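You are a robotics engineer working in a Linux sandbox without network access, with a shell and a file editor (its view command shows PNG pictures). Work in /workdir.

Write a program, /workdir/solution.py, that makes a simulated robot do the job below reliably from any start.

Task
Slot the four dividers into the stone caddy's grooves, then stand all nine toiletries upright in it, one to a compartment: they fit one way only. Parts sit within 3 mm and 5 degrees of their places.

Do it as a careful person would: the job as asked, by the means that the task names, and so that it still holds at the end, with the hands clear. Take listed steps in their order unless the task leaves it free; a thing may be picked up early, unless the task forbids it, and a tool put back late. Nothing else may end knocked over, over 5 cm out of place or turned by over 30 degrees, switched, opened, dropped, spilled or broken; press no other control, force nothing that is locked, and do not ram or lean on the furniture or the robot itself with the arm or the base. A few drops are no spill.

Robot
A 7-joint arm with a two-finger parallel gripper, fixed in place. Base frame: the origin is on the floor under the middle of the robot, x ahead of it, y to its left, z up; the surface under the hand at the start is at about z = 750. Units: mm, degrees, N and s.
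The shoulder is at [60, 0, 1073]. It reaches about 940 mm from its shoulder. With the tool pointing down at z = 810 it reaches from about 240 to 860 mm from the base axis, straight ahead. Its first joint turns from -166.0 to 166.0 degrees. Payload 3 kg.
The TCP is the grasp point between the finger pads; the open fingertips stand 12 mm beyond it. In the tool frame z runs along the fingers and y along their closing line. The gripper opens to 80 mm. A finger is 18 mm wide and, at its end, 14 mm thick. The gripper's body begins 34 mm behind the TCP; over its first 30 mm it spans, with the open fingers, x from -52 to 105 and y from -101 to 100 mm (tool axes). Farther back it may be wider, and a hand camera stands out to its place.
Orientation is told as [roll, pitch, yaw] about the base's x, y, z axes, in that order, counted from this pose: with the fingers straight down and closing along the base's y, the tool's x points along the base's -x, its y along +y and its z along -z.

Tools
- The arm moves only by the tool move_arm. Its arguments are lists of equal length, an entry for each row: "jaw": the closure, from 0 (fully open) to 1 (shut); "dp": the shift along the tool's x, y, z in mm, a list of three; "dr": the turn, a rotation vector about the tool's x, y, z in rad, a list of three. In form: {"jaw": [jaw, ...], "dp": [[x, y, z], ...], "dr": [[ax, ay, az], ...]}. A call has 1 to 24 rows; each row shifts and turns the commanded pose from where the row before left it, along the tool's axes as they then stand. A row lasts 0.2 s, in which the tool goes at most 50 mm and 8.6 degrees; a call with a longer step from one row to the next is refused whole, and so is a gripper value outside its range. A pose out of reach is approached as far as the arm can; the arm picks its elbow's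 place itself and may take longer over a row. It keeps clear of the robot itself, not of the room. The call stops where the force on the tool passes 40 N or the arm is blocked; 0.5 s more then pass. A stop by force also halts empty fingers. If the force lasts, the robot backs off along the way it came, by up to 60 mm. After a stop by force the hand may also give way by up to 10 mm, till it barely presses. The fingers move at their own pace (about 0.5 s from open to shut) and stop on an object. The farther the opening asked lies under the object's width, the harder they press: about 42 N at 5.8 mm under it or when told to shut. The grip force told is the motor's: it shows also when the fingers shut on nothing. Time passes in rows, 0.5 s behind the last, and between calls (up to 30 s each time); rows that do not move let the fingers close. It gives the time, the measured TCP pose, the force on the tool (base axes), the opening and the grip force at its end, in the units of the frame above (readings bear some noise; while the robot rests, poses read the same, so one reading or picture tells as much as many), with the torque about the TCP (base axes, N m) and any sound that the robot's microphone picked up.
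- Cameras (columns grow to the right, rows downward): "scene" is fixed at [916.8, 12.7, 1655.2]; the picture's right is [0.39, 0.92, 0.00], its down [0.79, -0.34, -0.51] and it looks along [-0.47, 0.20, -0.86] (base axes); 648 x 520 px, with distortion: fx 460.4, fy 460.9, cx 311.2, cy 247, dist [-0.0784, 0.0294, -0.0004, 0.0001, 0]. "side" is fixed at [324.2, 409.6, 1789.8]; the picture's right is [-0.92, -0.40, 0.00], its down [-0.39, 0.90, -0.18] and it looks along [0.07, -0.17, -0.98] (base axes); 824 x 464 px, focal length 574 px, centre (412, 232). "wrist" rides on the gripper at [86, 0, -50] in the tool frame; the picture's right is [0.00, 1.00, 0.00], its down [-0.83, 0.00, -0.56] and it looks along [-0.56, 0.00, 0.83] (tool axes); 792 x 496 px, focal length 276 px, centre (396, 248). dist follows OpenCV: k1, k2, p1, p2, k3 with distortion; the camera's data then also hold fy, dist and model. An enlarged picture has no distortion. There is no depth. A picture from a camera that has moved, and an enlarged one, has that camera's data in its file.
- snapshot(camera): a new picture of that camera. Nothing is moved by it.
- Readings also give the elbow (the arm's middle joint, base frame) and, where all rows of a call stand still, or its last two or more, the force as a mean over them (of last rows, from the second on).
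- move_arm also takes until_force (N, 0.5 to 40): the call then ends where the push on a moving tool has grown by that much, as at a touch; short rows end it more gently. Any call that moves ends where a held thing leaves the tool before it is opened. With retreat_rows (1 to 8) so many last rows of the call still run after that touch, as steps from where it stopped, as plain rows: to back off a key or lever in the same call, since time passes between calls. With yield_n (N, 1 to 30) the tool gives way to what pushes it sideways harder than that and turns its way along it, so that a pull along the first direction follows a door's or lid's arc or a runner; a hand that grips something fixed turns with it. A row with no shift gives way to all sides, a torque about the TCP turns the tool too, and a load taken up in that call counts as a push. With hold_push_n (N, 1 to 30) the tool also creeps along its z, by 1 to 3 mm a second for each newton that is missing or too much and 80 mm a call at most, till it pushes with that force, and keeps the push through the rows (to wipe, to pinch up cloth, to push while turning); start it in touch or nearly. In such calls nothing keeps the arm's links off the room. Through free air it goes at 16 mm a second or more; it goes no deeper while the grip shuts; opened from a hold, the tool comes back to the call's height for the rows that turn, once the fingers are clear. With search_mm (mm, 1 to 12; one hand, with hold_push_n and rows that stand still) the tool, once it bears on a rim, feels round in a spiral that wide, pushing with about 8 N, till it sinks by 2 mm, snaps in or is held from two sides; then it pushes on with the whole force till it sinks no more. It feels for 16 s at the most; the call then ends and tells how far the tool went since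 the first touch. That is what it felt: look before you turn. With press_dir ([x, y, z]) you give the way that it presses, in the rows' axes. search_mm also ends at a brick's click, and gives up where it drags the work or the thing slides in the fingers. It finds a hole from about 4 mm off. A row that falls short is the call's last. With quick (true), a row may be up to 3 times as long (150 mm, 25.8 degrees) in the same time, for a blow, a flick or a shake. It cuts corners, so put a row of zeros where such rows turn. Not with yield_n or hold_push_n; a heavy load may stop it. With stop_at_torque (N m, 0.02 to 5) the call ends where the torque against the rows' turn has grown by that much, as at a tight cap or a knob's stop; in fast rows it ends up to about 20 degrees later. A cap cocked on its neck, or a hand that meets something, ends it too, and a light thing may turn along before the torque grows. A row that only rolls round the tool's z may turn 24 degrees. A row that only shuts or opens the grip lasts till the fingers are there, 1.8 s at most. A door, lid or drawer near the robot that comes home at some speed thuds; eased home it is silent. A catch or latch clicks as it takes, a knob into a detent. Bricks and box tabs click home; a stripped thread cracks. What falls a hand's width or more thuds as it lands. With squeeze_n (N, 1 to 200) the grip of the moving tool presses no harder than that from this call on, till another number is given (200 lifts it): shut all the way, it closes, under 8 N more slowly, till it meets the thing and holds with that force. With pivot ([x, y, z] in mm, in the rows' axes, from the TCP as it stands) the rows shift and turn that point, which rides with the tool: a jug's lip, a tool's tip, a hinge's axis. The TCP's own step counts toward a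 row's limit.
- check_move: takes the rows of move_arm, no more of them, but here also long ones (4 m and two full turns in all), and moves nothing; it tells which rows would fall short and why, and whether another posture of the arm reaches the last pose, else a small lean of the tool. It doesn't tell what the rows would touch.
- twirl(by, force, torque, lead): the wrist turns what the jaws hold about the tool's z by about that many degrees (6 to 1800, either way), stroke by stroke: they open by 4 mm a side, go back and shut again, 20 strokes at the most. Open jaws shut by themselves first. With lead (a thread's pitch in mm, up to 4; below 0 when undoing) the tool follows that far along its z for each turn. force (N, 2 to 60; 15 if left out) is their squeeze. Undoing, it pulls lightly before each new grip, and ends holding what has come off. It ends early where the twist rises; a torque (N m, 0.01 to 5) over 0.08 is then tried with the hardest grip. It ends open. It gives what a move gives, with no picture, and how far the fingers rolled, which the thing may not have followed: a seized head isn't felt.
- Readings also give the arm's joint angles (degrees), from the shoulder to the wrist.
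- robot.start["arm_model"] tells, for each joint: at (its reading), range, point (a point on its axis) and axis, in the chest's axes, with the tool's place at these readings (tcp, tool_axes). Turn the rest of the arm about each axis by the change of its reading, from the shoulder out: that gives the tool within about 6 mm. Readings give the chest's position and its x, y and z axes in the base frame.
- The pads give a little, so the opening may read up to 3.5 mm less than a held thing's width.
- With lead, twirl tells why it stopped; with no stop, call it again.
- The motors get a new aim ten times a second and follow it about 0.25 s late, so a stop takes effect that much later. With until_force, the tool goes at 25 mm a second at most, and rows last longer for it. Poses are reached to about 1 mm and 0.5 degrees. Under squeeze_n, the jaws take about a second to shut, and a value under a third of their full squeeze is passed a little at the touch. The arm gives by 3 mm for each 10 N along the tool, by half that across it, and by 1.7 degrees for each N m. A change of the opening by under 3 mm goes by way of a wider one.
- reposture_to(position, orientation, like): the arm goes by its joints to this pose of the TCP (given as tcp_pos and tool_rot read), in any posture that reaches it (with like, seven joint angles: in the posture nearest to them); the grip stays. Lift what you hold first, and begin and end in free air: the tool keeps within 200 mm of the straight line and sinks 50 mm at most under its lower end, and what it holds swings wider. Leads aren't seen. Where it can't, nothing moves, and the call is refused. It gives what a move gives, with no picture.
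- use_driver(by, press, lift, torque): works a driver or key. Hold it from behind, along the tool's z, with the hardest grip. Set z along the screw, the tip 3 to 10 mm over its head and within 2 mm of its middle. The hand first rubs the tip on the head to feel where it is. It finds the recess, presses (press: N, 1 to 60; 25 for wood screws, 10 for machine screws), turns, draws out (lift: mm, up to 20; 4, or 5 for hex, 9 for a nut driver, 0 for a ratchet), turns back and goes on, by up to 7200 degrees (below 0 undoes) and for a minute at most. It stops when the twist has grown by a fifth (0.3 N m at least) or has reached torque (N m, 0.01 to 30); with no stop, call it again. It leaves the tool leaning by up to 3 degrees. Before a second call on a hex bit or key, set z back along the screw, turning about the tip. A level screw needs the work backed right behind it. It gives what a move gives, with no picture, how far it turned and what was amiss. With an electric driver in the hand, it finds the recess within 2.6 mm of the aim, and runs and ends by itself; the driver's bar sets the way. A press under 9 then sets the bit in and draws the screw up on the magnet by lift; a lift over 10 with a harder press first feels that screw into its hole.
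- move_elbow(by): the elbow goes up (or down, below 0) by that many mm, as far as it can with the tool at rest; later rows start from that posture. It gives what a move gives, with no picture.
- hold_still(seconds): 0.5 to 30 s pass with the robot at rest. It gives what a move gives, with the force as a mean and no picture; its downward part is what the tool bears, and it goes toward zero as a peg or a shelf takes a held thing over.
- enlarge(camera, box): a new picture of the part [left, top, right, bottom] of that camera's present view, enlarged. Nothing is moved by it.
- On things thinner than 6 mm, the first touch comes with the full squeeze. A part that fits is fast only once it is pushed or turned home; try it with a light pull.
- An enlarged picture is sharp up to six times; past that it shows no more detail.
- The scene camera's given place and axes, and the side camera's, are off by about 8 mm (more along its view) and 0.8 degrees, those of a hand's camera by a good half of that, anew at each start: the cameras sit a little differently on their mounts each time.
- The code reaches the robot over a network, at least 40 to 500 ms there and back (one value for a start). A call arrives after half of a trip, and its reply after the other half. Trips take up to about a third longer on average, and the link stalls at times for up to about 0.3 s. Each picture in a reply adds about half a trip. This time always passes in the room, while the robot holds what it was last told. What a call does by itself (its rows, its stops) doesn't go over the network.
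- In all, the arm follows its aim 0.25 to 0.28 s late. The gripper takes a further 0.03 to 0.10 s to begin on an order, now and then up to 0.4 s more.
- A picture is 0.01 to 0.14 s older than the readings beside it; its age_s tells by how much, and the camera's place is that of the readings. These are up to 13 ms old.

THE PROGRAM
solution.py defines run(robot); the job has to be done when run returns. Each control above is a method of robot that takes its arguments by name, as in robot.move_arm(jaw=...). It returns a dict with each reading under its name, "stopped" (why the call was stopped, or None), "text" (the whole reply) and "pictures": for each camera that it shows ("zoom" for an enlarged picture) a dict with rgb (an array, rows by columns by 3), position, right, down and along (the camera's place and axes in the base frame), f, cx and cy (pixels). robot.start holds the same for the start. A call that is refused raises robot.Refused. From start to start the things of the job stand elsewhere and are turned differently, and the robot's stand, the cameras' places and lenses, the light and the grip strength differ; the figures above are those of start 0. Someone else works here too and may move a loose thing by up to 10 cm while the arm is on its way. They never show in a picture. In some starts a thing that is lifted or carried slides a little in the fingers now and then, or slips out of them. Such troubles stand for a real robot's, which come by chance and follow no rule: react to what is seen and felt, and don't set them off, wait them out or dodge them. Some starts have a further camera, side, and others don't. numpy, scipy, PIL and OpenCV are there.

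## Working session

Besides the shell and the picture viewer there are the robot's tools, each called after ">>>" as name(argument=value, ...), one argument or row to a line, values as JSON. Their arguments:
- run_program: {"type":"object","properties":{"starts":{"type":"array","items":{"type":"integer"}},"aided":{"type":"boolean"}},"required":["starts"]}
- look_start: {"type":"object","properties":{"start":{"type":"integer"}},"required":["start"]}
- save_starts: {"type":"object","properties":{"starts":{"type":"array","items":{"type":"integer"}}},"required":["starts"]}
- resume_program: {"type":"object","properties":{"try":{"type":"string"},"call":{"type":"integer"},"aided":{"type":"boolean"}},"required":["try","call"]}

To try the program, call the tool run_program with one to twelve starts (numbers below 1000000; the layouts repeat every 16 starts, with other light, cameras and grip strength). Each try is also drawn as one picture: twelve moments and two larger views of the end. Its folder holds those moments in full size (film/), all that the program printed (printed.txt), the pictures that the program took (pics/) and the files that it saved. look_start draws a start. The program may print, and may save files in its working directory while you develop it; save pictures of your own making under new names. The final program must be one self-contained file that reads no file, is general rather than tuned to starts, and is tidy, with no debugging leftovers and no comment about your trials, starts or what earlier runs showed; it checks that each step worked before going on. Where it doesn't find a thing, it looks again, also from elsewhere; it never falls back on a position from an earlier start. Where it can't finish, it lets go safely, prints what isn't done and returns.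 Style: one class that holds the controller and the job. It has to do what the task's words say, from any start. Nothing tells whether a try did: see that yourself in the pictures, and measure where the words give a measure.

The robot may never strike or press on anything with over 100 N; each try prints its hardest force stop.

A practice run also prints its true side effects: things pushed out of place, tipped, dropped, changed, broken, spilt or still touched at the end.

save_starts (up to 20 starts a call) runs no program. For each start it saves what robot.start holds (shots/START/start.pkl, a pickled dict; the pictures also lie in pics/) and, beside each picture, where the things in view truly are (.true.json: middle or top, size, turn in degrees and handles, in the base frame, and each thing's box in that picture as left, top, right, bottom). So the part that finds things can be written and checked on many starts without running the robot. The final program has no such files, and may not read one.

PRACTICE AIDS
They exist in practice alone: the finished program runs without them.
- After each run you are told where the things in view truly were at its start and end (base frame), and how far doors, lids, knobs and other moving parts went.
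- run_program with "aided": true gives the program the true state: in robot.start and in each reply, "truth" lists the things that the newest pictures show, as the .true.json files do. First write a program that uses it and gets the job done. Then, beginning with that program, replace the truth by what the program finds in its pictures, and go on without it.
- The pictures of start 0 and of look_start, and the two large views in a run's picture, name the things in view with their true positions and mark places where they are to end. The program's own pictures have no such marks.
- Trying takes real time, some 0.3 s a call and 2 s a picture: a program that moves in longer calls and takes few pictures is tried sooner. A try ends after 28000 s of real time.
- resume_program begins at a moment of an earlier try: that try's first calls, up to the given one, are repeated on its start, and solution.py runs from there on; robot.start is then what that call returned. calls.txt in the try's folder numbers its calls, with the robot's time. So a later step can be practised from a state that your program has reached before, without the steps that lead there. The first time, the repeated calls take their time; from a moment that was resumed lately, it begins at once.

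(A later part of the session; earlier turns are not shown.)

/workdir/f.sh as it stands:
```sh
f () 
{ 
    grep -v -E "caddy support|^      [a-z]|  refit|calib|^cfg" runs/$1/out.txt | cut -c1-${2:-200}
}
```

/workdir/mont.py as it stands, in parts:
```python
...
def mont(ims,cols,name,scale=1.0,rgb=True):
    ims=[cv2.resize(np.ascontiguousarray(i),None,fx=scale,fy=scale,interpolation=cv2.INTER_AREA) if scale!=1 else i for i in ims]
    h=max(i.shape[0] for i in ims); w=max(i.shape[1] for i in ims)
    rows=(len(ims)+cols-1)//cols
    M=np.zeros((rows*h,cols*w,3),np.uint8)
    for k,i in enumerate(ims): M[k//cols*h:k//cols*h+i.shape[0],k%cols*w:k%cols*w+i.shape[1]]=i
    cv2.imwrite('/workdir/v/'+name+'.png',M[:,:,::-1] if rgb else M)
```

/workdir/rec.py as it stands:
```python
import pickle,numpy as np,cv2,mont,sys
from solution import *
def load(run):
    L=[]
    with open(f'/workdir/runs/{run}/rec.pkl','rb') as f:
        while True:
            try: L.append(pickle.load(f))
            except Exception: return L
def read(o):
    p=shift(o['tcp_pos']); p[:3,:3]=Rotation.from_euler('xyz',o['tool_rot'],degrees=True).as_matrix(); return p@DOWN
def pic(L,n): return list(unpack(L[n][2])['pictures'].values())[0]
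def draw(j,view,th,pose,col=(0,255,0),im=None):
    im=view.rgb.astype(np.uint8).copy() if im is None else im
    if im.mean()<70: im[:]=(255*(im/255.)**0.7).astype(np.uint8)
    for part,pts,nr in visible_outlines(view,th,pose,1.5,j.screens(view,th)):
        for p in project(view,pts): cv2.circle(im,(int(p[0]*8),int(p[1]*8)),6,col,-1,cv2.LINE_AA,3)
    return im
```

>>> run_program(
  starts=[64,65,66,67,68,69,71,76,73,75,78,79],
  aided=true,
)

```text
start 64: the program ran to its end; ended at 1481 s after 798 calls; force stops 0; side effects: none; picture: runs/018_start64/film.png
truly, at the start (base frame, mm): long divider middle [383.0, 227.0, 774.0], turned -45.0 degrees; short divider middle [524.0, 86.0, 774.0], turned 135.0 degrees; long divider middle [554.0, 115.0, 774.0], turned 135.0 degrees; short divider middle [412.0, 257.0, 774.0], turned -45.0 degrees; cold cream jar middle [797.0, 97.0, 784.0], turned -45.0 degrees; lip balm middle [268.0, 333.0, 791.0], turned -24.0 degrees; soap carton middle [337.0, 346.0, 794.0], turned 79.0 degrees; cotton bud box middle [661.0, 132.0, 799.0], turned 130.0 degrees; nail polish middle [722.0, 40.0, 799.0], turned 134.0 degrees; scent bottle middle [382.0, 438.0, 804.0], turned 110.0 degrees; rose water bottle middle [772.0, 173.0, 810.0], turned -22.0 degrees; talc tin middle [495.0, 410.0, 816.0], turned -40.0 degrees; hair oil bottle middle [297.0, 516.0, 810.0], turned 166.0 degrees; black work board middle [534.0, 237.0, 760.0], turned -45.0 degrees; stone caddy middle [569.0, 272.0, 779.0], turned -45.0 degrees; cutlery drawer middle [504.0, 341.0, 638.0], slid to 0.0 (shut 0.0, open 310.0)
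truly, at the end (base frame, mm): long divider middle [576.0, 279.0, 784.0], turned -45.0 degrees; short divider middle [597.0, 245.0, 784.0], turned 45.0 degrees; long divider middle [545.0, 248.0, 784.0], turned -45.0 degrees; short divider middle [552.0, 290.0, 784.0], turned 45.0 degrees; cold cream jar middle [601.0, 295.0, 794.0], turned -27.0 degrees; lip balm middle [574.0, 197.0, 801.0], turned -58.0 degrees; soap carton middle [637.0, 259.0, 804.0], turned 135.0 degrees; cotton bud box middle [561.0, 335.0, 809.0], turned 135.0 degrees; nail polish middle [600.0, 223.0, 809.0], turned 135.0 degrees; scent bottle middle [498.0, 272.0, 814.0], turned 136.0 degrees; rose water bottle middle [538.0, 232.0, 820.0], turned -45.0 degrees; talc tin middle [565.0, 259.0, 826.0], turned -44.0 degrees; hair oil bottle middle [524.0, 299.0, 829.0], turned 126.0 degrees; stone caddy middle [569.0, 272.0, 779.0], turned -45.0 degrees; black work board middle [534.0, 237.0, 760.0], turned -45.0 degrees; cutlery drawer middle [504.0, 341.0, 638.0], slid to 0.0 (shut 0.0, open 310.0)
truly, parts that move: cutlery drawer slides from 0 (shut) to 310 (open) mm: 0 at the start, 0 to 0 on the way, 0 at the end; sundries drawer slides from 0 (shut) to 310 (open) mm: 0 at the start, 0 to 0 on the way, 0 at the end
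   INJECTED SLIP at row 9 w 0.1
Setback: the cotton bud box slipped out of the fingers.
Setback: the rose water bottle slipped out of the fingers.
   INJECTED SLIP at row 5 w 0.0
Setback: the talc tin slipped out of the fingers.
Setback: the talc tin slipped out of the fingers.
Done: four dividers and nine toiletries are in the caddy.
calls 798 pics 136 sim 1480.1 real 1633 cpu 67

start 65: the program ran to its end; ended at 2214 s after 1129 calls; force stops 0; side effects: none; picture: runs/018_start65/film.png
truly, at the start (base frame, mm): long divider middle [453.0, 227.0, 774.0], turned -45.0 degrees; short divider middle [595.0, 86.0, 774.0], turned 135.0 degrees; long divider middle [624.0, 115.0, 774.0], turned 135.0 degrees; short divider middle [483.0, 257.0, 774.0], turned -45.0 degrees; cold cream jar middle [807.0, -83.0, 775.0], turned -14.0 degrees; lip balm middle [332.0, 350.0, 791.0], turned 133.0 degrees; soap carton middle [403.0, 535.0, 785.0], turned 116.0 degrees; cotton bud box middle [768.0, 96.0, 799.0], turned 168.0 degrees; nail polish middle [673.0, 124.0, 799.0], turned -3.0 degrees; scent bottle middle [511.0, 363.0, 804.0], turned -14.0 degrees; rose water bottle middle [818.0, 324.0, 762.0], turned -26.0 degrees; talc tin middle [725.0, 175.0, 816.0], turned -39.0 degrees; hair oil bottle middle [447.0, 393.0, 819.0], turned 164.0 degrees; right wardrobe door middle [179.0, 802.0, 1231.0], turned to 0.0 degrees (shut 0.0, open 86.0)
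truly, at the end (base frame, mm): long divider middle [615.0, 247.0, 784.0], turned -45.0 degrees; short divider middle [668.0, 244.0, 784.0], turned 45.0 degrees; long divider middle [647.0, 279.0, 784.0], turned -45.0 degrees; short divider middle [622.0, 290.0, 784.0], turned 45.0 degrees; cold cream jar middle [673.0, 295.0, 794.0], turned 13.0 degrees; lip balm middle [644.0, 196.0, 801.0], turned 99.0 degrees; soap carton middle [708.0, 260.0, 804.0], turned 135.0 degrees; cotton bud box middle [632.0, 334.0, 809.0], turned -45.0 degrees; nail polish middle [671.0, 223.0, 809.0], turned -45.0 degrees; scent bottle middle [569.0, 272.0, 814.0], turned -45.0 degrees; rose water bottle middle [609.0, 232.0, 820.0], turned -45.0 degrees; talc tin middle [636.0, 257.0, 826.0], turned -44.0 degrees; hair oil bottle middle [596.0, 299.0, 829.0], turned 152.0 degrees; stone caddy middle [640.0, 272.0, 779.0], turned -45.0 degrees; black work board middle [605.0, 237.0, 760.0], turned -45.0 degrees; kettle lid middle [844.0, 558.0, 925.0], turned 32.0 degrees
truly, parts that move: right wardrobe door turns from 0 (shut) to 86 (open) degrees: 0 at the start, 0 to 0 on the way, 0 at the end; cutlery drawer slides from 0 (shut) to 310 (open) mm: 0 at the start, 0 to 0 on the way, 0 at the end
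rs.
Setback: the short divider doesn't go into its place.
Setback: the short divider doesn't go into its place.
Setback: the short divider doesn't go into its place.
   INJECTED SLIP at row 8 w 0.1
Setback: the cotton bud box slipped out of the fingers.
Setback: the scent bottle slipped out of the fingers.
   INJECTED SLIP at row 1 w 0.0
Setback: the scent bottle slipped out of the fingers.
Done: four dividers and nine toiletries are in the caddy.
calls 1129 pics 229 sim 2213.2 real 2277 cpu 100

start 66: the program ran to its end; ended at 3601 s after 1930 calls; force stops 0; side effects: cd talc is still touched; picture: runs/018_start66/film.png
truly, at the start (base frame, mm): long divider middle [210.0, 531.0, 774.0], turned 0.0 degrees; short divider middle [410.0, 531.0, 774.0], turned 180.0 degrees; long divider middle [410.0, 573.0, 774.0], turned -180.0 degrees; short divider middle [210.0, 573.0, 774.0], turned 0.0 degrees; cold cream jar middle [563.0, 528.0, 784.0], turned 64.0 degrees; lip balm middle [101.0, 582.0, 791.0], turned -79.0 degrees; soap carton middle [444.0, 650.0, 794.0], turned -148.0 degrees; cotton bud box middle [552.0, 715.0, 799.0], turned -158.0 degrees; nail polish middle [532.0, 612.0, 799.0], turned -126.0 degrees; scent bottle middle [75.0, 680.0, 804.0], turned 131.0 degrees; rose water bottle middle [202.0, 823.0, 801.0], turned -16.0 degrees; talc tin middle [151.0, 700.0, 816.0], turned 132.0 degrees; hair oil bottle middle [86.0, 509.0, 819.0], turned -153.0 degrees; black work board middle [310.0, 645.0, 760.0], turned 0.0 degrees; stone caddy middle [310.0, 695.0, 779.0], turned 0.0 degrees
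truly, at the end (base frame, mm): long divider middle [310.0, 660.0, 784.0], turned 0.0 degrees; short divider middle [349.0, 695.0, 784.0], turned 90.0 degrees; long divider middle [310.0, 705.0, 784.0], turned 0.0 degrees; short divider middle [285.0, 695.0, 784.0], turned 90.0 degrees; cold cream jar middle [318.0, 734.0, 794.0], turned 91.0 degrees; lip balm middle [319.0, 685.0, 796.0], turned 96.0 degrees; soap carton middle [368.0, 733.0, 804.0], turned -180.0 degrees; cotton bud box middle [260.0, 733.0, 809.0], turned -180.0 degrees; nail polish middle [367.0, 683.0, 809.0], turned 1.0 degrees; scent bottle middle [261.0, 645.0, 814.0], turned 0.0 degrees; rose water bottle middle [317.0, 643.0, 820.0], turned 0.0 degrees; talc tin middle [-4.0, 615.0, 973.0], turned 90.0 degrees; hair oil bottle middle [259.0, 683.0, 829.0], turned -169.0 degrees; stone caddy middle [310.0, 695.0, 779.0], turned 0.0 degrees; black work board middle [310.0, 645.0, 760.0], turned 0.0 degrees; face cloth middle [-43.0, 974.0, 764.0], its own corners [[4.0, 839.0, 773.0], [-87.0, 841.0, 773.0], [-86.0, 1103.0, 770.0], [6.0, 1100.0, 767.0]], 36% lying open
truly, parts that move: cutlery drawer slides from 0 (shut) to 310 (open) mm: 0 at the start, 0 to 0 on the way, 0 at the end
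ts place.
Setback: the talc tin doesn't go into its place.
Setback: the talc tin slipped out of the fingers.
Setback: the talc tin doesn't go into its place.
Setback: the talc tin slipped out of the fingers.
Setback: the talc tin doesn't go into its place.
Setback: the talc tin doesn't go into its place.
Setback: the talc tin doesn't go into its place.
Traceback (most recent call last):
Traceback (most recent call last):
SystemExit: dev time limit
calls 1930 pics 498 sim 3600.7 real 3351 cpu 203

start 67: the program ran to its end; ended at 1186 s after 625 calls; force stops 0; side effects: none; picture: runs/018_start67/film.png
truly, at the start (base frame, mm): long divider middle [418.0, 262.0, 774.0], turned -45.0 degrees; short divider middle [559.0, 121.0, 774.0], turned 135.0 degrees; long divider middle [589.0, 151.0, 774.0], turned 135.0 degrees; short divider middle [448.0, 292.0, 774.0], turned -45.0 degrees; cold cream jar middle [704.0, 194.0, 784.0], turned 179.0 degrees; lip balm middle [456.0, 408.0, 791.0], turned 3.0 degrees; soap carton middle [445.0, 490.0, 794.0], turned -107.0 degrees; cotton bud box middle [823.0, 50.0, 790.0], turned 93.0 degrees; nail polish middle [786.0, 153.0, 799.0], turned 166.0 degrees; scent bottle middle [286.0, 453.0, 795.0], turned -130.0 degrees; rose water bottle middle [777.0, 255.0, 810.0], turned 28.0 degrees; talc tin middle [321.0, 545.0, 807.0], turned -15.0 degrees; hair oil bottle middle [386.0, 578.0, 810.0], turned -43.0 degrees; black work board middle [569.0, 272.0, 760.0], turned -45.0 degrees; stone caddy middle [605.0, 308.0, 779.0], turned -45.0 degrees
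truly, at the end (base frame, mm): long divider middle [580.0, 283.0, 784.0], turned -45.0 degrees; short divider middle [632.0, 280.0, 784.0], turned 45.0 degrees; long divider middle [611.0, 314.0, 784.0], turned -45.0 degrees; short divider middle [587.0, 325.0, 784.0], turned 45.0 degrees; cold cream jar middle [637.0, 330.0, 794.0], turned -166.0 degrees; lip balm middle [609.0, 231.0, 801.0], turned -18.0 degrees; soap carton middle [673.0, 295.0, 804.0], turned -45.0 degrees; cotton bud box middle [597.0, 369.0, 809.0], turned 135.0 degrees; nail polish middle [635.0, 257.0, 809.0], turned 135.0 degrees; scent bottle middle [533.0, 307.0, 814.0], turned 135.0 degrees; rose water bottle middle [574.0, 266.0, 820.0], turned -45.0 degrees; talc tin middle [601.0, 294.0, 826.0], turned -45.0 degrees; hair oil bottle middle [560.0, 333.0, 829.0], turned -68.0 degrees; stone caddy middle [605.0, 308.0, 779.0], turned -45.0 degrees; black work board middle [569.0, 272.0, 760.0], turned -45.0 degrees; kettle lid middle [809.0, 593.0, 925.0], turned 32.0 degrees
truly, parts that move: right wardrobe door turns from 0 (shut) to 86 (open) degrees: 0 at the start, 0 to 0 on the way, 0 at the end
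   INJECTED SLIP at row 5 w 0.0
Setback: the nail polish slipped out of the fingers.
Done: four dividers and nine toiletries are in the caddy.
calls 625 pics 89 sim 1185.7 real 1185 cpu 29

start 68: the program ran to its end; ended at 1372 s after 753 calls; force stops 0; side effects: none; picture: runs/018_start68/film.png
truly, at the start (base frame, mm): long divider middle [489.0, 192.0, 774.0], turned -45.0 degrees; short divider middle [630.0, 50.0, 774.0], turned 135.0 degrees; long divider middle [660.0, 80.0, 774.0], turned 135.0 degrees; short divider middle [518.0, 221.0, 774.0], turned -45.0 degrees; cold cream jar middle [753.0, 103.0, 784.0], turned -45.0 degrees; lip balm middle [579.0, 390.0, 791.0], turned 116.0 degrees; soap carton middle [379.0, 288.0, 794.0], turned 133.0 degrees; cotton bud box middle [817.0, 156.0, 799.0], turned 56.0 degrees; nail polish middle [858.0, -60.0, 790.0], turned -23.0 degrees; scent bottle middle [458.0, 515.0, 795.0], turned 145.0 degrees; rose water bottle middle [764.0, 380.0, 801.0], turned 137.0 degrees; talc tin middle [432.0, 402.0, 816.0], turned -110.0 degrees; hair oil bottle middle [508.0, 433.0, 819.0], turned -4.0 degrees; black work board middle [640.0, 202.0, 760.0], turned -45.0 degrees; stone caddy middle [675.0, 237.0, 779.0], turned -45.0 degrees
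truly, at the end (base frame, mm): long divider middle [650.0, 212.0, 784.0], turned -45.0 degrees; short divider middle [658.0, 254.0, 784.0], turned 45.0 degrees; long divider middle [682.0, 243.0, 784.0], turned -45.0 degrees; short divider middle [702.0, 209.0, 784.0], turned 45.0 degrees; cold cream jar middle [708.0, 259.0, 794.0], turned -29.0 degrees; lip balm middle [679.0, 160.0, 801.0], turned 71.0 degrees; soap carton middle [743.0, 223.0, 804.0], turned 135.0 degrees; cotton bud box middle [667.0, 299.0, 809.0], turned 135.0 degrees; nail polish middle [705.0, 187.0, 809.0], turned -44.0 degrees; scent bottle middle [603.0, 236.0, 814.0], turned 135.0 degrees; rose water bottle middle [644.0, 196.0, 820.0], turned 134.0 degrees; talc tin middle [670.0, 223.0, 826.0], turned 135.0 degrees; hair oil bottle middle [631.0, 263.0, 829.0], turned -19.0 degrees; stone caddy middle [675.0, 237.0, 779.0], turned -45.0 degrees; black work board middle [640.0, 202.0, 760.0], turned -45.0 degrees; kettle lid middle [880.0, 522.0, 925.0], turned 32.0 degrees
truly, parts that move: cutlery drawer slides from 0 (shut) to 310 (open) mm: 0 at the start, 0 to 0 on the way, 0 at the end
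   INJECTED SLIP at row 16 w 0.0
Setback: the soap carton slipped out of the fingers.
   INJECTED SLIP at row 14 w 0.2
Setback: the scent bottle slipped out of the fingers.
   INJECTED SLIP at row 2 w 0.0
Setback: the hair oil bottle slipped out of the fingers.
Done: four dividers and nine toiletries are in the caddy.
calls 753 pics 122 sim 1371.0 real 1425 cpu 47

start 69: the program ran to its end; ended at 1319 s after 826 calls; force stops 0; side effects: none; picture: runs/018_start69/film.png
truly, at the start (base frame, mm): long divider middle [489.0, 192.0, 774.0], turned -45.0 degrees; short divider middle [630.0, 50.0, 774.0], turned 135.0 degrees; long divider middle [660.0, 80.0, 774.0], turned 135.0 degrees; short divider middle [518.0, 221.0, 774.0], turned -45.0 degrees; cold cream jar middle [916.0, -62.0, 775.0], turned 4.0 degrees; lip balm middle [319.0, 351.0, 762.0], turned 43.0 degrees; soap carton middle [537.0, 311.0, 794.0], turned 35.0 degrees; cotton bud box middle [812.0, 69.0, 799.0], turned -23.0 degrees; nail polish middle [872.0, 105.0, 799.0], turned 10.0 degrees; scent bottle middle [429.0, 468.0, 795.0], turned -51.0 degrees; rose water bottle middle [892.0, 209.0, 801.0], turned 68.0 degrees; talc tin middle [614.0, 363.0, 816.0], turned -61.0 degrees; hair oil bottle middle [504.0, 449.0, 819.0], turned -31.0 degrees; black work board middle [640.0, 202.0, 760.0], turned -45.0 degrees; stone caddy middle [675.0, 237.0, 779.0], turned -45.0 degrees
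truly, at the end (base frame, mm): long divider middle [651.0, 212.0, 784.0], turned -45.0 degrees; short divider middle [703.0, 210.0, 784.0], turned 45.0 degrees; long divider middle [682.0, 243.0, 784.0], turned -45.0 degrees; short divider middle [658.0, 255.0, 784.0], turned 45.0 degrees; cold cream jar middle [708.0, 258.0, 794.0], turned 113.0 degrees; lip balm middle [679.0, 161.0, 801.0], turned -40.0 degrees; soap carton middle [742.0, 223.0, 804.0], turned -48.0 degrees; cotton bud box middle [667.0, 300.0, 809.0], turned -45.0 degrees; nail polish middle [707.0, 187.0, 809.0], turned -46.0 degrees; scent bottle middle [604.0, 236.0, 814.0], turned -44.0 degrees; rose water bottle middle [645.0, 197.0, 820.0], turned -45.0 degrees; talc tin middle [671.0, 222.0, 826.0], turned -45.0 degrees; hair oil bottle middle [630.0, 265.0, 829.0], turned -60.0 degrees; stone caddy middle [676.0, 237.0, 779.0], turned -45.0 degrees; black work board middle [640.0, 202.0, 760.0], turned -45.0 degrees; kettle lid middle [880.0, 522.0, 925.0], turned 32.0 degrees
Setback: the rose water bottle slipped out of the fingers.
Setback: the talc tin slipped out of the fingers.
   INJECTED SLIP at row 7 w 0.0
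Setback: the hair oil bottle slipped out of the fingers.
Done: four dividers and nine toiletries are in the caddy.
calls 826 pics 135 sim 1318.8 real 1401 cpu 54

start 71: the program ran to its end; ended at 1494 s after 923 calls; force stops 0; side effects: none; picture: runs/018_start71/film.png
truly, at the start (base frame, mm): long divider middle [453.0, 298.0, 774.0], turned -45.0 degrees; short divider middle [595.0, 157.0, 774.0], turned 135.0 degrees; long divider middle [624.0, 186.0, 774.0], turned 135.0 degrees; short divider middle [483.0, 328.0, 774.0], turned -45.0 degrees; cold cream jar middle [880.0, 127.0, 775.0], turned -15.0 degrees; lip balm middle [392.0, 564.0, 782.0], turned -10.0 degrees; soap carton middle [510.0, 523.0, 794.0], turned 47.0 degrees; cotton bud box middle [868.0, 60.0, 771.0], turned 158.0 degrees; nail polish middle [698.0, 26.0, 799.0], turned 41.0 degrees; scent bottle middle [467.0, 421.0, 804.0], turned 4.0 degrees; rose water bottle middle [742.0, 418.0, 801.0], turned 126.0 degrees; talc tin middle [425.0, 625.0, 807.0], turned 50.0 degrees; hair oil bottle middle [358.0, 385.0, 819.0], turned -118.0 degrees
truly, at the end (base frame, mm): long divider middle [646.0, 349.0, 784.0], turned -45.0 degrees; short divider middle [667.0, 315.0, 784.0], turned 45.0 degrees; long divider middle [615.0, 318.0, 784.0], turned -45.0 degrees; short divider middle [622.0, 360.0, 784.0], turned 45.0 degrees; cold cream jar middle [671.0, 362.0, 794.0], turned -11.0 degrees; lip balm middle [645.0, 266.0, 801.0], turned -15.0 degrees; soap carton middle [707.0, 329.0, 804.0], turned -45.0 degrees; cotton bud box middle [631.0, 405.0, 809.0], turned -45.0 degrees; nail polish middle [672.0, 293.0, 809.0], turned 136.0 degrees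; scent bottle middle [569.0, 342.0, 814.0], turned -45.0 degrees; rose water bottle middle [608.0, 302.0, 820.0], turned 136.0 degrees; talc tin middle [636.0, 329.0, 826.0], turned -46.0 degrees; hair oil bottle middle [595.0, 368.0, 829.0], turned -135.0 degrees; stone caddy middle [640.0, 343.0, 779.0], turned -45.0 degrees; black work board middle [604.0, 308.0, 760.0], turned -45.0 degrees; kettle lid middle [844.0, 629.0, 925.0], turned 32.0 degrees
   INJECTED SLIP at row 19 w 0.0
Setback: the lip balm slipped out of the fingers.
   INJECTED SLIP at row 10 w 0.0
Setback: the cotton bud box slipped out of the fingers.
Setback: the cotton bud box isn't clear to take where it was seen.
Done: four dividers and nine toiletries are in the caddy.
calls 923 pics 154 sim 1493.7 real 1573 cpu 56

start 76: the program ran to its end; ended at 2018 s after 981 calls; force stops 0; side effects: none; picture: runs/018_start76/film.png
truly, at the start (base frame, mm): long divider middle [489.0, 192.0, 774.0], turned -45.0 degrees; short divider middle [630.0, 50.0, 774.0], turned 135.0 degrees; long divider middle [660.0, 80.0, 774.0], turned 135.0 degrees; short divider middle [518.0, 221.0, 774.0], turned -45.0 degrees; cold cream jar middle [747.0, -72.0, 784.0], turned 161.0 degrees; lip balm middle [400.0, 474.0, 782.0], turned -71.0 degrees; soap carton middle [504.0, 299.0, 794.0], turned -94.0 degrees; cotton bud box middle [897.0, 8.0, 794.0], turned -134.0 degrees; nail polish middle [866.0, -76.0, 790.0], turned -154.0 degrees; scent bottle middle [443.0, 515.0, 795.0], turned -35.0 degrees; rose water bottle middle [828.0, 308.0, 801.0], turned -179.0 degrees; talc tin middle [570.0, 368.0, 816.0], turned 109.0 degrees; hair oil bottle middle [373.0, 298.0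, 819.0], turned -11.0 degrees; black work board middle [640.0, 202.0, 760.0], turned -45.0 degrees; stone caddy middle [675.0, 237.0, 779.0], turned -45.0 degrees
truly, at the end (base frame, mm): long divider middle [682.0, 243.0, 784.0], turned -45.0 degrees; short divider middle [703.0, 209.0, 784.0], turned 45.0 degrees; long divider middle [651.0, 212.0, 784.0], turned -45.0 degrees; short divider middle [658.0, 255.0, 784.0], turned 45.0 degrees; cold cream jar middle [707.0, 259.0, 794.0], turned -169.0 degrees; lip balm middle [679.0, 161.0, 801.0], turned -112.0 degrees; soap carton middle [743.0, 223.0, 804.0], turned -45.0 degrees; cotton bud box middle [667.0, 299.0, 809.0], turned 134.0 degrees; nail polish middle [707.0, 187.0, 809.0], turned 134.0 degrees; scent bottle middle [605.0, 237.0, 814.0], turned -45.0 degrees; rose water bottle middle [644.0, 196.0, 820.0], turned 134.0 degrees; talc tin middle [671.0, 223.0, 826.0], turned 135.0 degrees; hair oil bottle middle [631.0, 264.0, 829.0], turned -26.0 degrees; stone caddy middle [675.0, 237.0, 779.0], turned -45.0 degrees; black work board middle [640.0, 202.0, 760.0], turned -45.0 degrees; kettle lid middle [880.0, 522.0, 925.0], turned 32.0 degrees
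truly, parts that move: sundries drawer slides from 0 (shut) to 310 (open) mm: 0 at the start, 0 to 0 on the way, 0 at the end
   INJECTED SLIP at row 12 w 0.0
Setback: the long divider slipped out of the fingers.
   INJECTED SLIP at row 6 w 0.0
Setback: the cotton bud box slipped out of the fingers.
Done: four dividers and nine toiletries are in the caddy.
calls 981 pics 170 sim 2016.8 real 2003 cpu 107

start 73: the program ran to its end; ended at 1681 s after 939 calls; force stops 0; side effects: none; picture: runs/018_start73/film.png
truly, at the start (base frame, mm): long divider middle [418.0, 263.0, 774.0], turned -45.0 degrees; short divider middle [559.0, 121.0, 774.0], turned 135.0 degrees; long divider middle [589.0, 151.0, 774.0], turned 135.0 degrees; short divider middle [447.0, 292.0, 774.0], turned -45.0 degrees; cold cream jar middle [696.0, 26.0, 784.0], turned -51.0 degrees; lip balm middle [349.0, 533.0, 763.0], turned 39.0 degrees; soap carton middle [438.0, 375.0, 794.0], turned 139.0 degrees; cotton bud box middle [760.0, 193.0, 799.0], turned -163.0 degrees; nail polish middle [820.0, 149.0, 799.0], turned 1.0 degrees; scent bottle middle [322.0, 379.0, 804.0], turned 104.0 degrees; rose water bottle middle [695.0, 433.0, 801.0], turned -28.0 degrees; talc tin middle [553.0, 423.0, 816.0], turned -134.0 degrees; hair oil bottle middle [419.0, 439.0, 819.0], turned 73.0 degrees; black work board middle [569.0, 272.0, 760.0], turned -45.0 degrees
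truly, at the end (base frame, mm): long divider middle [580.0, 283.0, 784.0], turned -45.0 degrees; short divider middle [632.0, 280.0, 784.0], turned 45.0 degrees; long divider middle [611.0, 314.0, 784.0], turned -45.0 degrees; short divider middle [587.0, 325.0, 784.0], turned 45.0 degrees; cold cream jar middle [636.0, 330.0, 794.0], turned -32.0 degrees; lip balm middle [610.0, 231.0, 801.0], turned 53.0 degrees; soap carton middle [672.0, 295.0, 804.0], turned 135.0 degrees; cotton bud box middle [596.0, 369.0, 809.0], turned 135.0 degrees; nail polish middle [635.0, 258.0, 809.0], turned -44.0 degrees; scent bottle middle [533.0, 307.0, 814.0], turned 135.0 degrees; rose water bottle middle [574.0, 267.0, 820.0], turned -45.0 degrees; talc tin middle [600.0, 293.0, 826.0], turned -45.0 degrees; hair oil bottle middle [560.0, 334.0, 829.0], turned 61.0 degrees; stone caddy middle [605.0, 308.0, 779.0], turned -45.0 degrees; black work board middle [569.0, 272.0, 760.0], turned -45.0 degrees; kettle lid middle [809.0, 593.0, 925.0], turned 32.0 degrees
   INJECTED SLIP at row 16 w 0.0
Setback: the cold cream jar slipped out of the fingers.
   INJECTED SLIP at row 11 w 0.0
Setback: the lip balm slipped out of the fingers.
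   INJECTED SLIP at row 10 w 0.0
Setback: the talc tin slipped out of the fingers.
Setback: the talc tin isn't clear to take where it was seen.
Done: four dividers and nine toiletries are in the caddy.
calls 939 pics 159 sim 1680.8 real 1775 cpu 69

start 75: the program ran to its end; ended at 1232 s after 763 calls; force stops 0; side effects: none; picture: runs/018_start75/film.png
truly, at the start (base frame, mm): long divider middle [453.0, 227.0, 774.0], turned -45.0 degrees; short divider middle [595.0, 86.0, 774.0], turned 135.0 degrees; long divider middle [624.0, 116.0, 774.0], turned 135.0 degrees; short divider middle [483.0, 257.0, 774.0], turned -45.0 degrees; cold cream jar middle [720.0, 160.0, 784.0], turned 102.0 degrees; lip balm middle [374.0, 309.0, 791.0], turned -152.0 degrees; soap carton middle [507.0, 316.0, 794.0], turned 108.0 degrees; cotton bud box middle [824.0, 116.0, 799.0], turned -173.0 degrees; nail polish middle [807.0, -36.0, 790.0], turned 69.0 degrees; scent bottle middle [515.0, 398.0, 804.0], turned -140.0 degrees; rose water bottle middle [688.0, 426.0, 801.0], turned 0.0 degrees; talc tin middle [307.0, 434.0, 807.0], turned 35.0 degrees; hair oil bottle middle [331.0, 510.0, 768.0], turned -134.0 degrees; black work board middle [604.0, 237.0, 760.0], turned -45.0 degrees; stone caddy middle [640.0, 272.0, 779.0], turned -45.0 degrees
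truly, at the end (base frame, mm): long divider middle [646.0, 279.0, 784.0], turned -45.0 degrees; short divider middle [668.0, 244.0, 784.0], turned 45.0 degrees; long divider middle [615.0, 248.0, 784.0], turned -45.0 degrees; short divider middle [622.0, 290.0, 784.0], turned 45.0 degrees; cold cream jar middle [672.0, 294.0, 794.0], turned 119.0 degrees; lip balm middle [644.0, 195.0, 801.0], turned -171.0 degrees; soap carton middle [707.0, 258.0, 804.0], turned 135.0 degrees; cotton bud box middle [632.0, 334.0, 809.0], turned 135.0 degrees; nail polish middle [671.0, 223.0, 809.0], turned 137.0 degrees; scent bottle middle [568.0, 271.0, 814.0], turned 134.0 degrees; rose water bottle middle [610.0, 230.0, 820.0], turned -45.0 degrees; talc tin middle [636.0, 258.0, 826.0], turned -45.0 degrees; hair oil bottle middle [595.0, 298.0, 829.0], turned -78.0 degrees; stone caddy middle [640.0, 272.0, 779.0], turned -45.0 degrees; black work board middle [605.0, 237.0, 760.0], turned -45.0 degrees; steel kettle middle [865.0, 571.0, 852.0], turned 32.0 degrees
truly, parts that move: cutlery drawer slides from 0 (shut) to 310 (open) mm: 0 at the start, 0 to 0 on the way, 0 at the end; right wardrobe door turns from 0 (shut) to 86 (open) degrees: 0 at the start, 0 to 0 on the way, 0 at the end
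   INJECTED SLIP at row 2 w 0.0
Setback: the long divider slipped out of the fingers.
Done: four dividers and nine toiletries are in the caddy.
calls 763 pics 117 sim 1231.7 real 1288 cpu 41

start 78: the program ran to its end; ended at 1682 s after 997 calls; force stops 0; side effects: none; picture: runs/018_start78/film.png
truly, at the start (base frame, mm): long divider middle [524.0, 227.0, 774.0], turned -45.0 degrees; short divider middle [665.0, 86.0, 774.0], turned 135.0 degrees; long divider middle [695.0, 116.0, 774.0], turned 135.0 degrees; short divider middle [554.0, 257.0, 774.0], turned -45.0 degrees; cold cream jar middle [754.0, -19.0, 784.0], turned -63.0 degrees; lip balm middle [436.0, 500.0, 782.0], turned 76.0 degrees; soap carton middle [480.0, 553.0, 785.0], turned 46.0 degrees; cotton bud box middle [868.0, 166.0, 799.0], turned -178.0 degrees; nail polish middle [962.0, -12.0, 790.0], turned -115.0 degrees; scent bottle middle [336.0, 404.0, 795.0], turned -125.0 degrees; rose water bottle middle [772.0, 402.0, 801.0], turned 111.0 degrees; talc tin middle [636.0, 410.0, 816.0], turned -40.0 degrees; hair oil bottle middle [571.0, 352.0, 819.0], turned 62.0 degrees
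truly, at the end (base frame, mm): long divider middle [717.0, 279.0, 784.0], turned -45.0 degrees; short divider middle [738.0, 245.0, 784.0], turned 45.0 degrees; long divider middle [686.0, 248.0, 784.0], turned -45.0 degrees; short divider middle [693.0, 290.0, 784.0], turned 45.0 degrees; cold cream jar middle [742.0, 294.0, 794.0], turned -35.0 degrees; lip balm middle [715.0, 196.0, 801.0], turned 39.0 degrees; soap carton middle [779.0, 259.0, 804.0], turned -44.0 degrees; cotton bud box middle [702.0, 334.0, 809.0], turned -45.0 degrees; nail polish middle [742.0, 222.0, 809.0], turned -45.0 degrees; scent bottle middle [640.0, 271.0, 814.0], turned 135.0 degrees; rose water bottle middle [680.0, 232.0, 820.0], turned 136.0 degrees; talc tin middle [706.0, 258.0, 826.0], turned -45.0 degrees; hair oil bottle middle [665.0, 298.0, 829.0], turned 49.0 degrees; stone caddy middle [711.0, 272.0, 779.0], turned -45.0 degrees; black work board middle [675.0, 237.0, 760.0], turned -45.0 degrees; cutlery drawer middle [645.0, 341.0, 638.0], slid to 0.0 (shut 0.0, open 310.0)
truly, parts that move: cutlery drawer slides from 0 (shut) to 310 (open) mm: 0 at the start, 0 to 0 on the way, 0 at the end; sundries drawer slides from 0 (shut) to 310 (open) mm: 0 at the start, 0 to 0 on the way, 0 at the end
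   INJECTED SLIP at row 8 w 0.2
Setback: the short divider slipped out of the fingers.
   INJECTED SLIP at row 13 w 0.4
Setback: the cotton bud box slipped out of the fingers.
Setback: the cotton bud box slipped out of the fingers.
   INJECTED SLIP at row 12 w 0.2
Setback: the nail polish slipped out of the fingers.
Done: four dividers and nine toiletries are in the caddy.
calls 997 pics 172 sim 1681.6 real 1875 cpu 66

start 79: the program ran to its end; ended at 1178 s after 761 calls; force stops 0; side effects: none; picture: runs/018_start79/film.png
truly, at the start (base frame, mm): long divider middle [524.0, 298.0, 774.0], turned -45.0 degrees; short divider middle [665.0, 157.0, 774.0], turned 135.0 degrees; long divider middle [695.0, 186.0, 774.0], turned 135.0 degrees; short divider middle [554.0, 328.0, 774.0], turned -45.0 degrees; cold cream jar middle [777.0, 87.0, 784.0], turned 53.0 degrees; lip balm middle [422.0, 498.0, 782.0], turned 11.0 degrees; soap carton middle [573.0, 417.0, 794.0], turned 35.0 degrees; cotton bud box middle [890.0, 185.0, 799.0], turned 164.0 degrees; nail polish middle [841.0, 135.0, 799.0], turned -62.0 degrees; scent bottle middle [457.0, 591.0, 795.0], turned 36.0 degrees; rose water bottle middle [645.0, 496.0, 810.0], turned 27.0 degrees; talc tin middle [453.0, 411.0, 816.0], turned 166.0 degrees; hair oil bottle middle [485.0, 638.0, 769.0], turned 34.0 degrees
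truly, at the end (base frame, mm): long divider middle [717.0, 350.0, 784.0], turned -45.0 degrees; short divider middle [739.0, 316.0, 784.0], turned 45.0 degrees; long divider middle [686.0, 319.0, 784.0], turned -45.0 degrees; short divider middle [693.0, 361.0, 784.0], turned 45.0 degrees; cold cream jar middle [742.0, 365.0, 794.0], turned 67.0 degrees; lip balm middle [715.0, 267.0, 801.0], turned -26.0 degrees; soap carton middle [778.0, 329.0, 804.0], turned -45.0 degrees; cotton bud box middle [701.0, 406.0, 809.0], turned 135.0 degrees; nail polish middle [742.0, 294.0, 809.0], turned -44.0 degrees; scent bottle middle [638.0, 342.0, 814.0], turned -45.0 degrees; rose water bottle middle [679.0, 303.0, 820.0], turned -45.0 degrees; talc tin middle [706.0, 330.0, 826.0], turned 135.0 degrees; hair oil bottle middle [665.0, 370.0, 829.0], turned -59.0 degrees; stone caddy middle [711.0, 343.0, 779.0], turned -45.0 degrees; black work board middle [675.0, 308.0, 760.0], turned -45.0 degrees; kettle lid middle [915.0, 629.0, 925.0], turned 32.0 degrees
   INJECTED SLIP at row 6 w 0.1
Setback: the hair oil bottle slipped out of the fingers.
Setback: the hair oil bottle slipped out of the fingers.
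Done: four dividers and nine toiletries are in the caddy.
calls 761 pics 124 sim 1177.7 real 1239 cpu 46
```

```bash
cd /workdir; grep -v -E "caddy support|^      [a-z]|calib|^cfg" runs/018_start66/out.txt | cut -c1-210 | grep -n -E -A22 "MOVE lip" | head -70
```

```text
42:#322 p51 t578 MOVE lip balm to [ 57. -51.  10.] up 1.0 cost 1.2 tilt 10/10 w 25/37 tcp [-0.  0. 57.] cpu 1
43-#324 p52 t582   refit lip balm 0.86 [-209.1 -112.8   -0. ] tilt 0.0 yaw -6.6 ERR [ 0.4  0.  -1.2] ttilt 0
44-#335 p54 t599   grip 0.90 d [-0.6  0.  -0.2] [-0. -0. -0.] w 24.1 F [0.1 0.1 0.3]  -6.9 ERR [ 0.2 -0.1 -1.1] ttilt 0
45-   INJECTED SLIP at row 13 w 0.0
46-Setback: the lip balm slipped out of the fingers.
47-#356 p61 t643   closely lip balm True guess [  9.5 -10.4  37.1] tilt 119.2 yaw -29.5 ERR [ 0.8 -0.3 -1. ] ttilt 120 -> [  9.2 -10.2  37.1] tilt 120.5 yaw -90.2 ERR [ 0.5 -0.1 -1.1] ttilt 120 True
48-#356 p61 t643   seek lip balm [  9.2 -10.2  37.1] tilt 120.5 yaw -90.2 ERR [ 0.5 -0.1 -1.1] ttilt 120 cpu 4
49-#356 p61 t643 survey soap=0.95 cott=0.95 nail=0.81 scen=0.75 rose=0.67 talc=0.80 hair=0.83 F:lip =0.30
50-#356 p61 t643 DRAG lip balm [  9.2 -10.2  37.1] tilt 120.5 yaw -90.2 ERR [ 0.5 -0.1 -1.1] ttilt 120 None cpu 0
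51-#356 p61 t643 MOVE soap carton to [57. 38. 10.] up 1.0 cost 5.1 tilt 10/10 w 29/41 tcp [ 0.  0. 68.] cpu 0
52-#358 p62 t653   refit soap carton 0.96 [-334.7 -105.1   -9. ] tilt 0.0 yaw -0.4 ERR [ 0.7  0.5 -1.2] ttilt 0
53-#369 p64 t670   grip 0.95 d [-0.6 -0.1  0.1] [ 0.1 -0.1 -0. ] w 28.5 F [ 0.1 -0.1  0.1]  -0.2 ERR [-0.2  0.7 -1. ] ttilt 0
54-#373 p65 t680   hold True 0.95 0.95  -0.2 ERR [-0.3  0.1 -1.1] ttilt 0
55-#396 p65 t718   lower True steps 21 off [0.1 0.2 0.1] F [-0.3 -0.3  4.8] maxlat 0.4 maxT 0.05  
56-#400 p66 t724   refit soap carton 0.92 [57.6 37.8 10. ] tilt 0.0 yaw 0.2 ERR [-0.1 -0.1 -1.2] ttilt 0
57-#400 p66 t724 MOVE cotton bud box to [-50.  38.  10.] up 1.0 cost 16.1 tilt 30/30 w 51/63 tcp [-0.  0. 78.] cpu 0
58-#402 p67 t730   refit cotton bud box 0.96 [242.2  19.6   0. ] tilt 0.0 yaw 21.7 ERR [ 0.5 -0.  -1.1] ttilt 0
59-#413 p69 t747   grip 0.96 d [ 0.5 -0.  -0.2] [-0.  -0.2  0. ] w 50.0 F [-0.1  0.   0.1]  21.9 ERR [ 0.2 -0.3 -1. ] ttilt 0
60-   INJECTED SLIP at row 9 w 0.0
61-Setback: the cotton bud box slipped out of the fingers.
62-#433 p76 t790   closely cotton bud box True guess [121.4  22.    0.6] tilt 0.2 yaw 1.8 ERR [ 0.6  0.1 -0.5] ttilt 0 -> [121.3  21.9   0.1] tilt 0.0 yaw 1.6 ERR [ 0.6  0.1 -1. ] ttilt 0 True
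63-#433 p76 t790   seek cotton bud box [121.3  21.9   0.1] tilt 0.0 yaw 1.6 ERR [ 0.6  0.1 -1. ] ttilt 0 cpu 3
64-#433 p76 t790 survey lip =0.87 nail=0.83 scen=0.76 rose=0.66 talc=0.79 hair=0.79 F:cott=0.92
```

```bash
cd /workdir && grep -v -E "caddy support|^      [a-z]|calib|^cfg" runs/018_start66/out.txt | cut -c1-210 | awk '/MOVE talc tin to \[  7/{f=1} f' | head -24; ls runs/018_start66 | tr '\n' ' ' | cut -c1-600; cat > /tmp/q5.py <<'EOF'
import sys; sys.path.insert(0,'/workdir')
from rec import *
L=load(sys.argv[1]); a,b=int(sys.argv[2]),int(sys.argv[3])
ims=[(255*(np.asarray(pic(L,n)['rgb'])/255.)**0.7).astype(np.uint8) for n in range(a,b+1) if L[n][0] in('enlarge',)+(('snapshot',) if len(sys.argv)>4 else ())]
mont.mont(ims[-4:],2,'m',0.7)
EOF
python3 /tmp/q5.py 018_start66 346 356
```

```text
#669 p111 t1203 MOVE talc tin to [  7. -13.  10.] up 1.0 cost 1.6 tilt 0/0 w 26/38 tcp [ -0.  -0. 112.] cpu 0
#671 p112 t1208   refit talc tin 0.87 [-340.1   19.9   -9. ] tilt 0.0 yaw 60.4 ERR [ 0.2 -0.4 -1.2] ttilt 0
#682 p114 t1223   grip 0.85 d [ 0.4 -0.1  0.4] [0.  0.2 0. ] w 25.6 F [-0.5 -0.   0.2]  60.6 ERR [ 0.6 -0.6 -1.1] ttilt 0
#687 p117 t1232   hold True 0.71 0.68 0.72 0.73  0.2 ERR [ 0.5 -0.4 -1.2] ttilt 0
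   #689 STOP stopped in row 9: touch F [-0.1, -0.1, 0.7] w 25.6
#689 p117 t1240   lower False
#693 p120 t1243   hold True 0.69 0.68 0.71 0.71  0.2 ERR [ 0.5 -0.3 -1.2] ttilt 0
   #695 STOP stopped in row 9: touch F [-0.1, 0.5, 0.1] w 25.6
#695 p120 t1252   lower False
Setback: the talc tin doesn't go into its place.
#699 p123 t1255   hold True 0.69 0.67 0.71 0.70  -0.1 ERR [ 0.7  0.2 -0.7] ttilt 0
#702 p124 t1265   hold True 0.79 0.73  89.7 ERR [ 0.2  0.6 -0.6] ttilt 0
#711 p124 t1284   lower True steps 7 off [-0.2  0.7  0.2] F [-0.3  0.5  3.2] maxlat 0.6 maxT 0.05  
#721 p128 t1301 survey lip =0.89 talc=0.82 hair=0.81
#721 p128 t1301 MOVE talc tin to [  7. -13.  10.] up 1.0 cost 1.7 tilt 0/0 w 26/38 tcp [ -0.  -0. 112.] cpu 0
#723 p129 t1307   refit talc tin 0.87 [-330.4  -80.5   -9. ] tilt 0.0 yaw 89.1 ERR [-0.   0.1 -1.2] ttilt 0
#734 p131 t1321   grip 0.85 d [-0.  -0.2  0.2] [0.1 0.2 0. ] w 25.2 F [0.2 0.3 0.1]  89.3 ERR [-0.4 -0.3 -1.1] ttilt 0
#740 p134 t1331   hold True 0.71 0.66 0.70 0.70  -0.1 ERR [ 0.3 -0.1 -1.2] ttilt 0
   #742 STOP stopped in row 9: touch F [-0.5, 0.9, -0.1] w 25.2
#742 p134 t1340   lower False
#746 p137 t1343   hold True 0.71 0.66 0.69 0.71  -0.1 ERR [ 0.1 -0.  -1.4] ttilt 0
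   #748 STOP stopped in row 9: touch F [-0.4, -0.8, 0.6] w 25.2
#748 p137 t1351   lower False
Setback: the talc tin doesn't go into its place.
calls.txt close_1685.pkl close_1769.pkl close_356.pkl close_433.pkl close_552.pkl close_861.pkl close_995.pkl film film.png out.txt pics plan_1899.pkl plan_356.pkl plan_552.pkl printed.txt rec.pkl seek_1677.pkl seek_1761.pkl seek_348.pkl seek_425.pkl seek_544.pkl seek_853.pkl seek_987.pkl solution.py 
```

View /workdir/v/m.png

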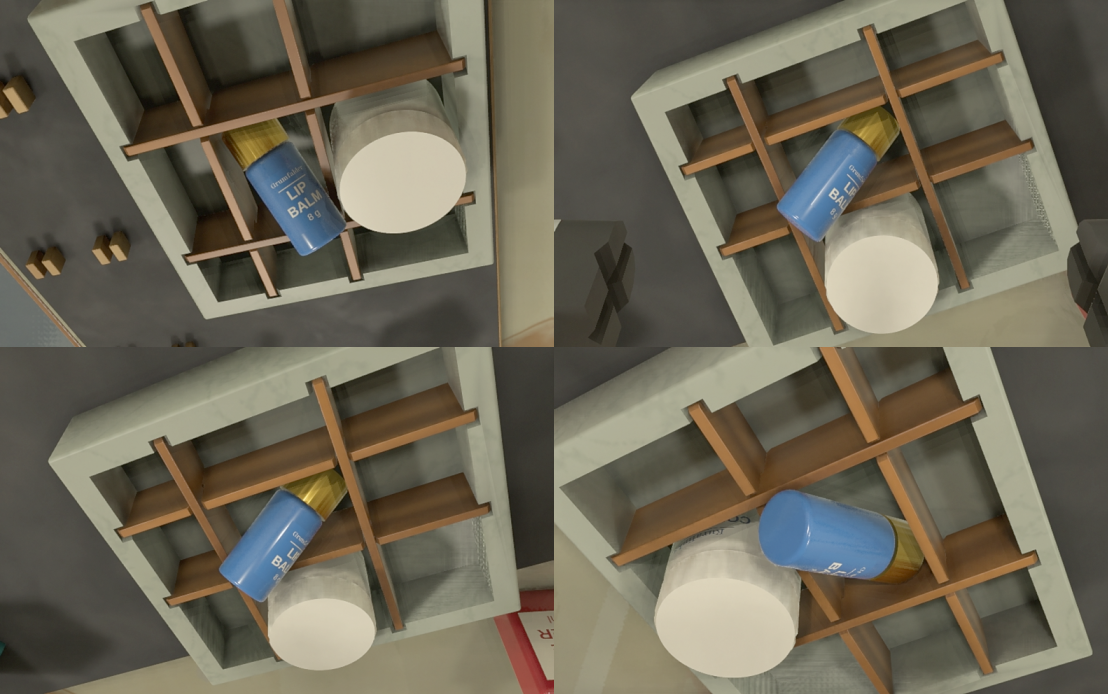

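```bash
cd /workdir && export OMP_NUM_THREADS=1 && (timeout 570 python3 t_drop.py t "range(0,70)" > /tmp/p1.txt 2>&1 & timeout 570 python3 t_drop.py t "range(70,140)" > /tmp/p2.txt 2>&1; wait; cat /tmp/p1.txt /tmp/p2.txt | cut -c1-220); . ./f.sh; f 018_start65 200 | sed -n '12,50p'
```

```text
14 OK  lip b [-100  -80   12] t90/105 y-129 talc:up hair:up lay up seat 7s
17 OK  rose  [ 72 121   4] t90/90 y-96 DRAG cold:up soap:up lay up seat 16s
29 OK  hair  [-111  -33   18] t90/53 y-172 DRAG lay up seat 13s
39 OK  hair  [-104  -37   19] t90/90 y0 DRAG lay up seat 13s
45 OK  hair  [-108    4   19] t90/90 y-176 DRAG lay up seat 14s
62 OK  nail  [ 38 -10  55] t90/0 y-170 DRAG up seat 16s
69 BAD cold  [111  12  25] t180/90 y82 DRAG DRAG DRAG DRAG DRAG DRAG DRAG DRAG NOWAY [137  29  25] t180/90 y82 66s
bad 1 of 70
77 BAD cold  [116   5  25] t180/90 y115 DRAG DRAG DRAG DRAG DRAG DRAG DRAG DRAG NOWAY [140  46  25] t180/90 y115 47s
79 OK  cold  [167 -88  25] t90/8 y-149 lay cott:up talc:up lay soap:up up seat 25s
97 OK  lip b [ -22 -102   12] t90/15 y-115 DRAG lay up seat 9s
102 OK  cotto [ 5 -9 73] t90/48 y-79 DRAG up seat 19s
106 OK  nail  [204  39  19] t90/90 y117 scen:up hair:up lay hair:up lay up seat 14s
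bad 1 of 70
#120 p29 t245   hold True 0.79 0.80  0.0 ERR [-0.2 -0.6 -0.8] ttilt 0
#143 p29 t284   lower True steps 21 off [ 0.3 -0.6 -0. ] F [-1.3 -0.5  4.5] maxlat 3.0 maxT 0.09  
#147 p30 t291 MOVE nail polish to [-230.   60.    0.] up 1.0 cost 31.3 tilt 0/0 w 15/27 tcp [-0.  0. 68.] cpu 1
#161 p33 t320   grip 0.89 d [-1.8 -0.1 -0.1] [ 0.   0.1 -0. ] w 14.1 F [ 0.2  0.  -0.1]  40.7 ERR [-0.1  0.6 -1.1] ttilt 0
#167 p36 t330   hold True 0.79 0.77 0.77 0.75  90.1 ERR [-0.5 -0.3 -1.7] ttilt 0
#177 p36 t352   lower True steps 8 off [-0.1 -0.   0.2] F [-1.  -0.9  6.8] maxlat 1.3 maxT 0.05  
#181 p37 t359 MOVE short divider to [39.  0. 10.] up 1.0 cost 1.3 tilt 1/0 w 4/16 tcp [-14.   0.  26.] cpu 0
#194 p40 t383   grip 0.79 d [-1.3 -0.1 -0. ] [-0.   0.2  0. ] w 3.4 F [-0.5 -1.2  0. ]  -180.0 ERR [ 0.4  0.2 -1.1] ttilt 180
   INJECTED SLIP at row 1 w 0.2
Setback: the short divider slipped out of the fingers.
#215 p47 t430   closely short divider True guess [  94.9 -136.4   18.4] tilt 128.4 yaw -2.2 ERR [-1.  -1.1  6.3] ttilt 121 -> [  95.2 -135.    11.4] tilt 59.0 yaw 177.3 ERR [ 0.2 -0.3 -0.7] ttilt 121 
#215 p47 t430   seek short divider [  95.2 -135.    11.4] tilt 59.0 yaw 177.3 ERR [ 0.2 -0.3 -0.7] ttilt 121 cpu 3
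#215 p47 t430 survey shor=0.69 cold=0.75 lip =0.80 soap=0.96 cott=0.91 nail=0.75 scen=0.76 rose=0.53 talc=0.70 hair=0.91
#215 p47 t430 MOVE cotton bud box to [220.  15.   0.] up 1.0 cost 31.9 tilt 0/0 w 51/63 tcp [-0.  0. 68.] cpu 5
#228 p50 t460   grip 0.96 d [ 0.4 -0.1 -0.1] [-0.  0. -0.] w 50.6 F [0.  0.1 0.1]  -146.6 ERR [ 0.4 -0.1 -0.8] ttilt 0
#231 p51 t467   hold True 0.96 0.96  -90.1 ERR [-0.   0.1 -1.1] ttilt 0
#241 p51 t484   lower True steps 8 off [-0.8  0.2  0.2] F [ 0.3 -0.6  5.9] maxlat 0.9 maxT 0.10  
#245 p52 t491 MOVE short divider to [-15.  -77.2  69.1] up 0.0 cost 224.0 tilt 45/53 w 30/50 tcp [-35.   12.4  15. ] cpu 5
#259 p55 t524   grip 0.01 d [-0.  0.  0.] [0. 0. 0.] w 3.6 F [ 0.  -0.  -0.1]  176.5 ERR [ 3.2 -2.4 -9.7] ttilt 177
#266 p58 t541   hold False 0.03 0.03 0.03 0.16  -87.9 ERR [-5.3 -5.9  3.2] ttilt 81
   #268 STOP stopped in row 6: touch F [0.4, -0.6, 0.6] w 3.6
#268 p58 t549   lower False
#272 p61 t552   hold False 0.03 0.03 0.03 0.18  -87.9 ERR [-5.  -6.   3.8] ttilt 81
   #274 STOP stopped in row 6: touch F [-0.4, 0.0, 1.1] w 3.6
#274 p61 t560   lower False
Setback: the short divider doesn't go into its place.
#278 p64 t563   hold False 0.03 0.03 0.03 0.14  -92.6 ERR [-5.6 -5.4  3.8] ttilt 81
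#281 p67 t563   hold False 0.02 0.02 0.03 0.13  -92.6 ERR [-5.6 -5.4  3.8] ttilt 81
   #283 STOP stopped in row 6: touch F [-1.2, -0.1, 1.4] w 3.6
#283 p67 t576   lower False
#287 p70 t579   hold False 0.01 0.01 0.02 0.18  -93.3 ERR [-4.9 -5.9  3.7] ttilt 81
   #289 STOP stopped in row 7: touch F [-0.2, 0.3, 0.5] w 3.6
#289 p70 t587   lower False
Setback: the short divider doesn't go into its place.
   #290 STOP stopped in row 2: touch F [-0.4, 0.7, 1.1] w 3.6
#304 p75 t622   closely short divider False guess [  0.5 -78.1 116. ] tilt 89.8 yaw -88.2 ERR [60.5 60.9 99.8] ttilt 180 -> None True
#310 p78 t636   seek short divider None cpu 1
#324 p85 t671   closely short divider True guess [   0.7 -164.    15.6] tilt 179.1 yaw 90.0 ERR [-0.1  0.  -0.6] ttilt 180 -> [   0.6 -163.5    0.2] tilt 0.0 yaw 90.0 ERR [ 0.2  0.4 -0.9] ttilt 180 Tr
#324 p85 t671   seek short divider [   0.6 -163.5    0.2] tilt 0.0 yaw 90.0 ERR [ 0.2  0.4 -0.9] ttilt 180 cpu 4
```

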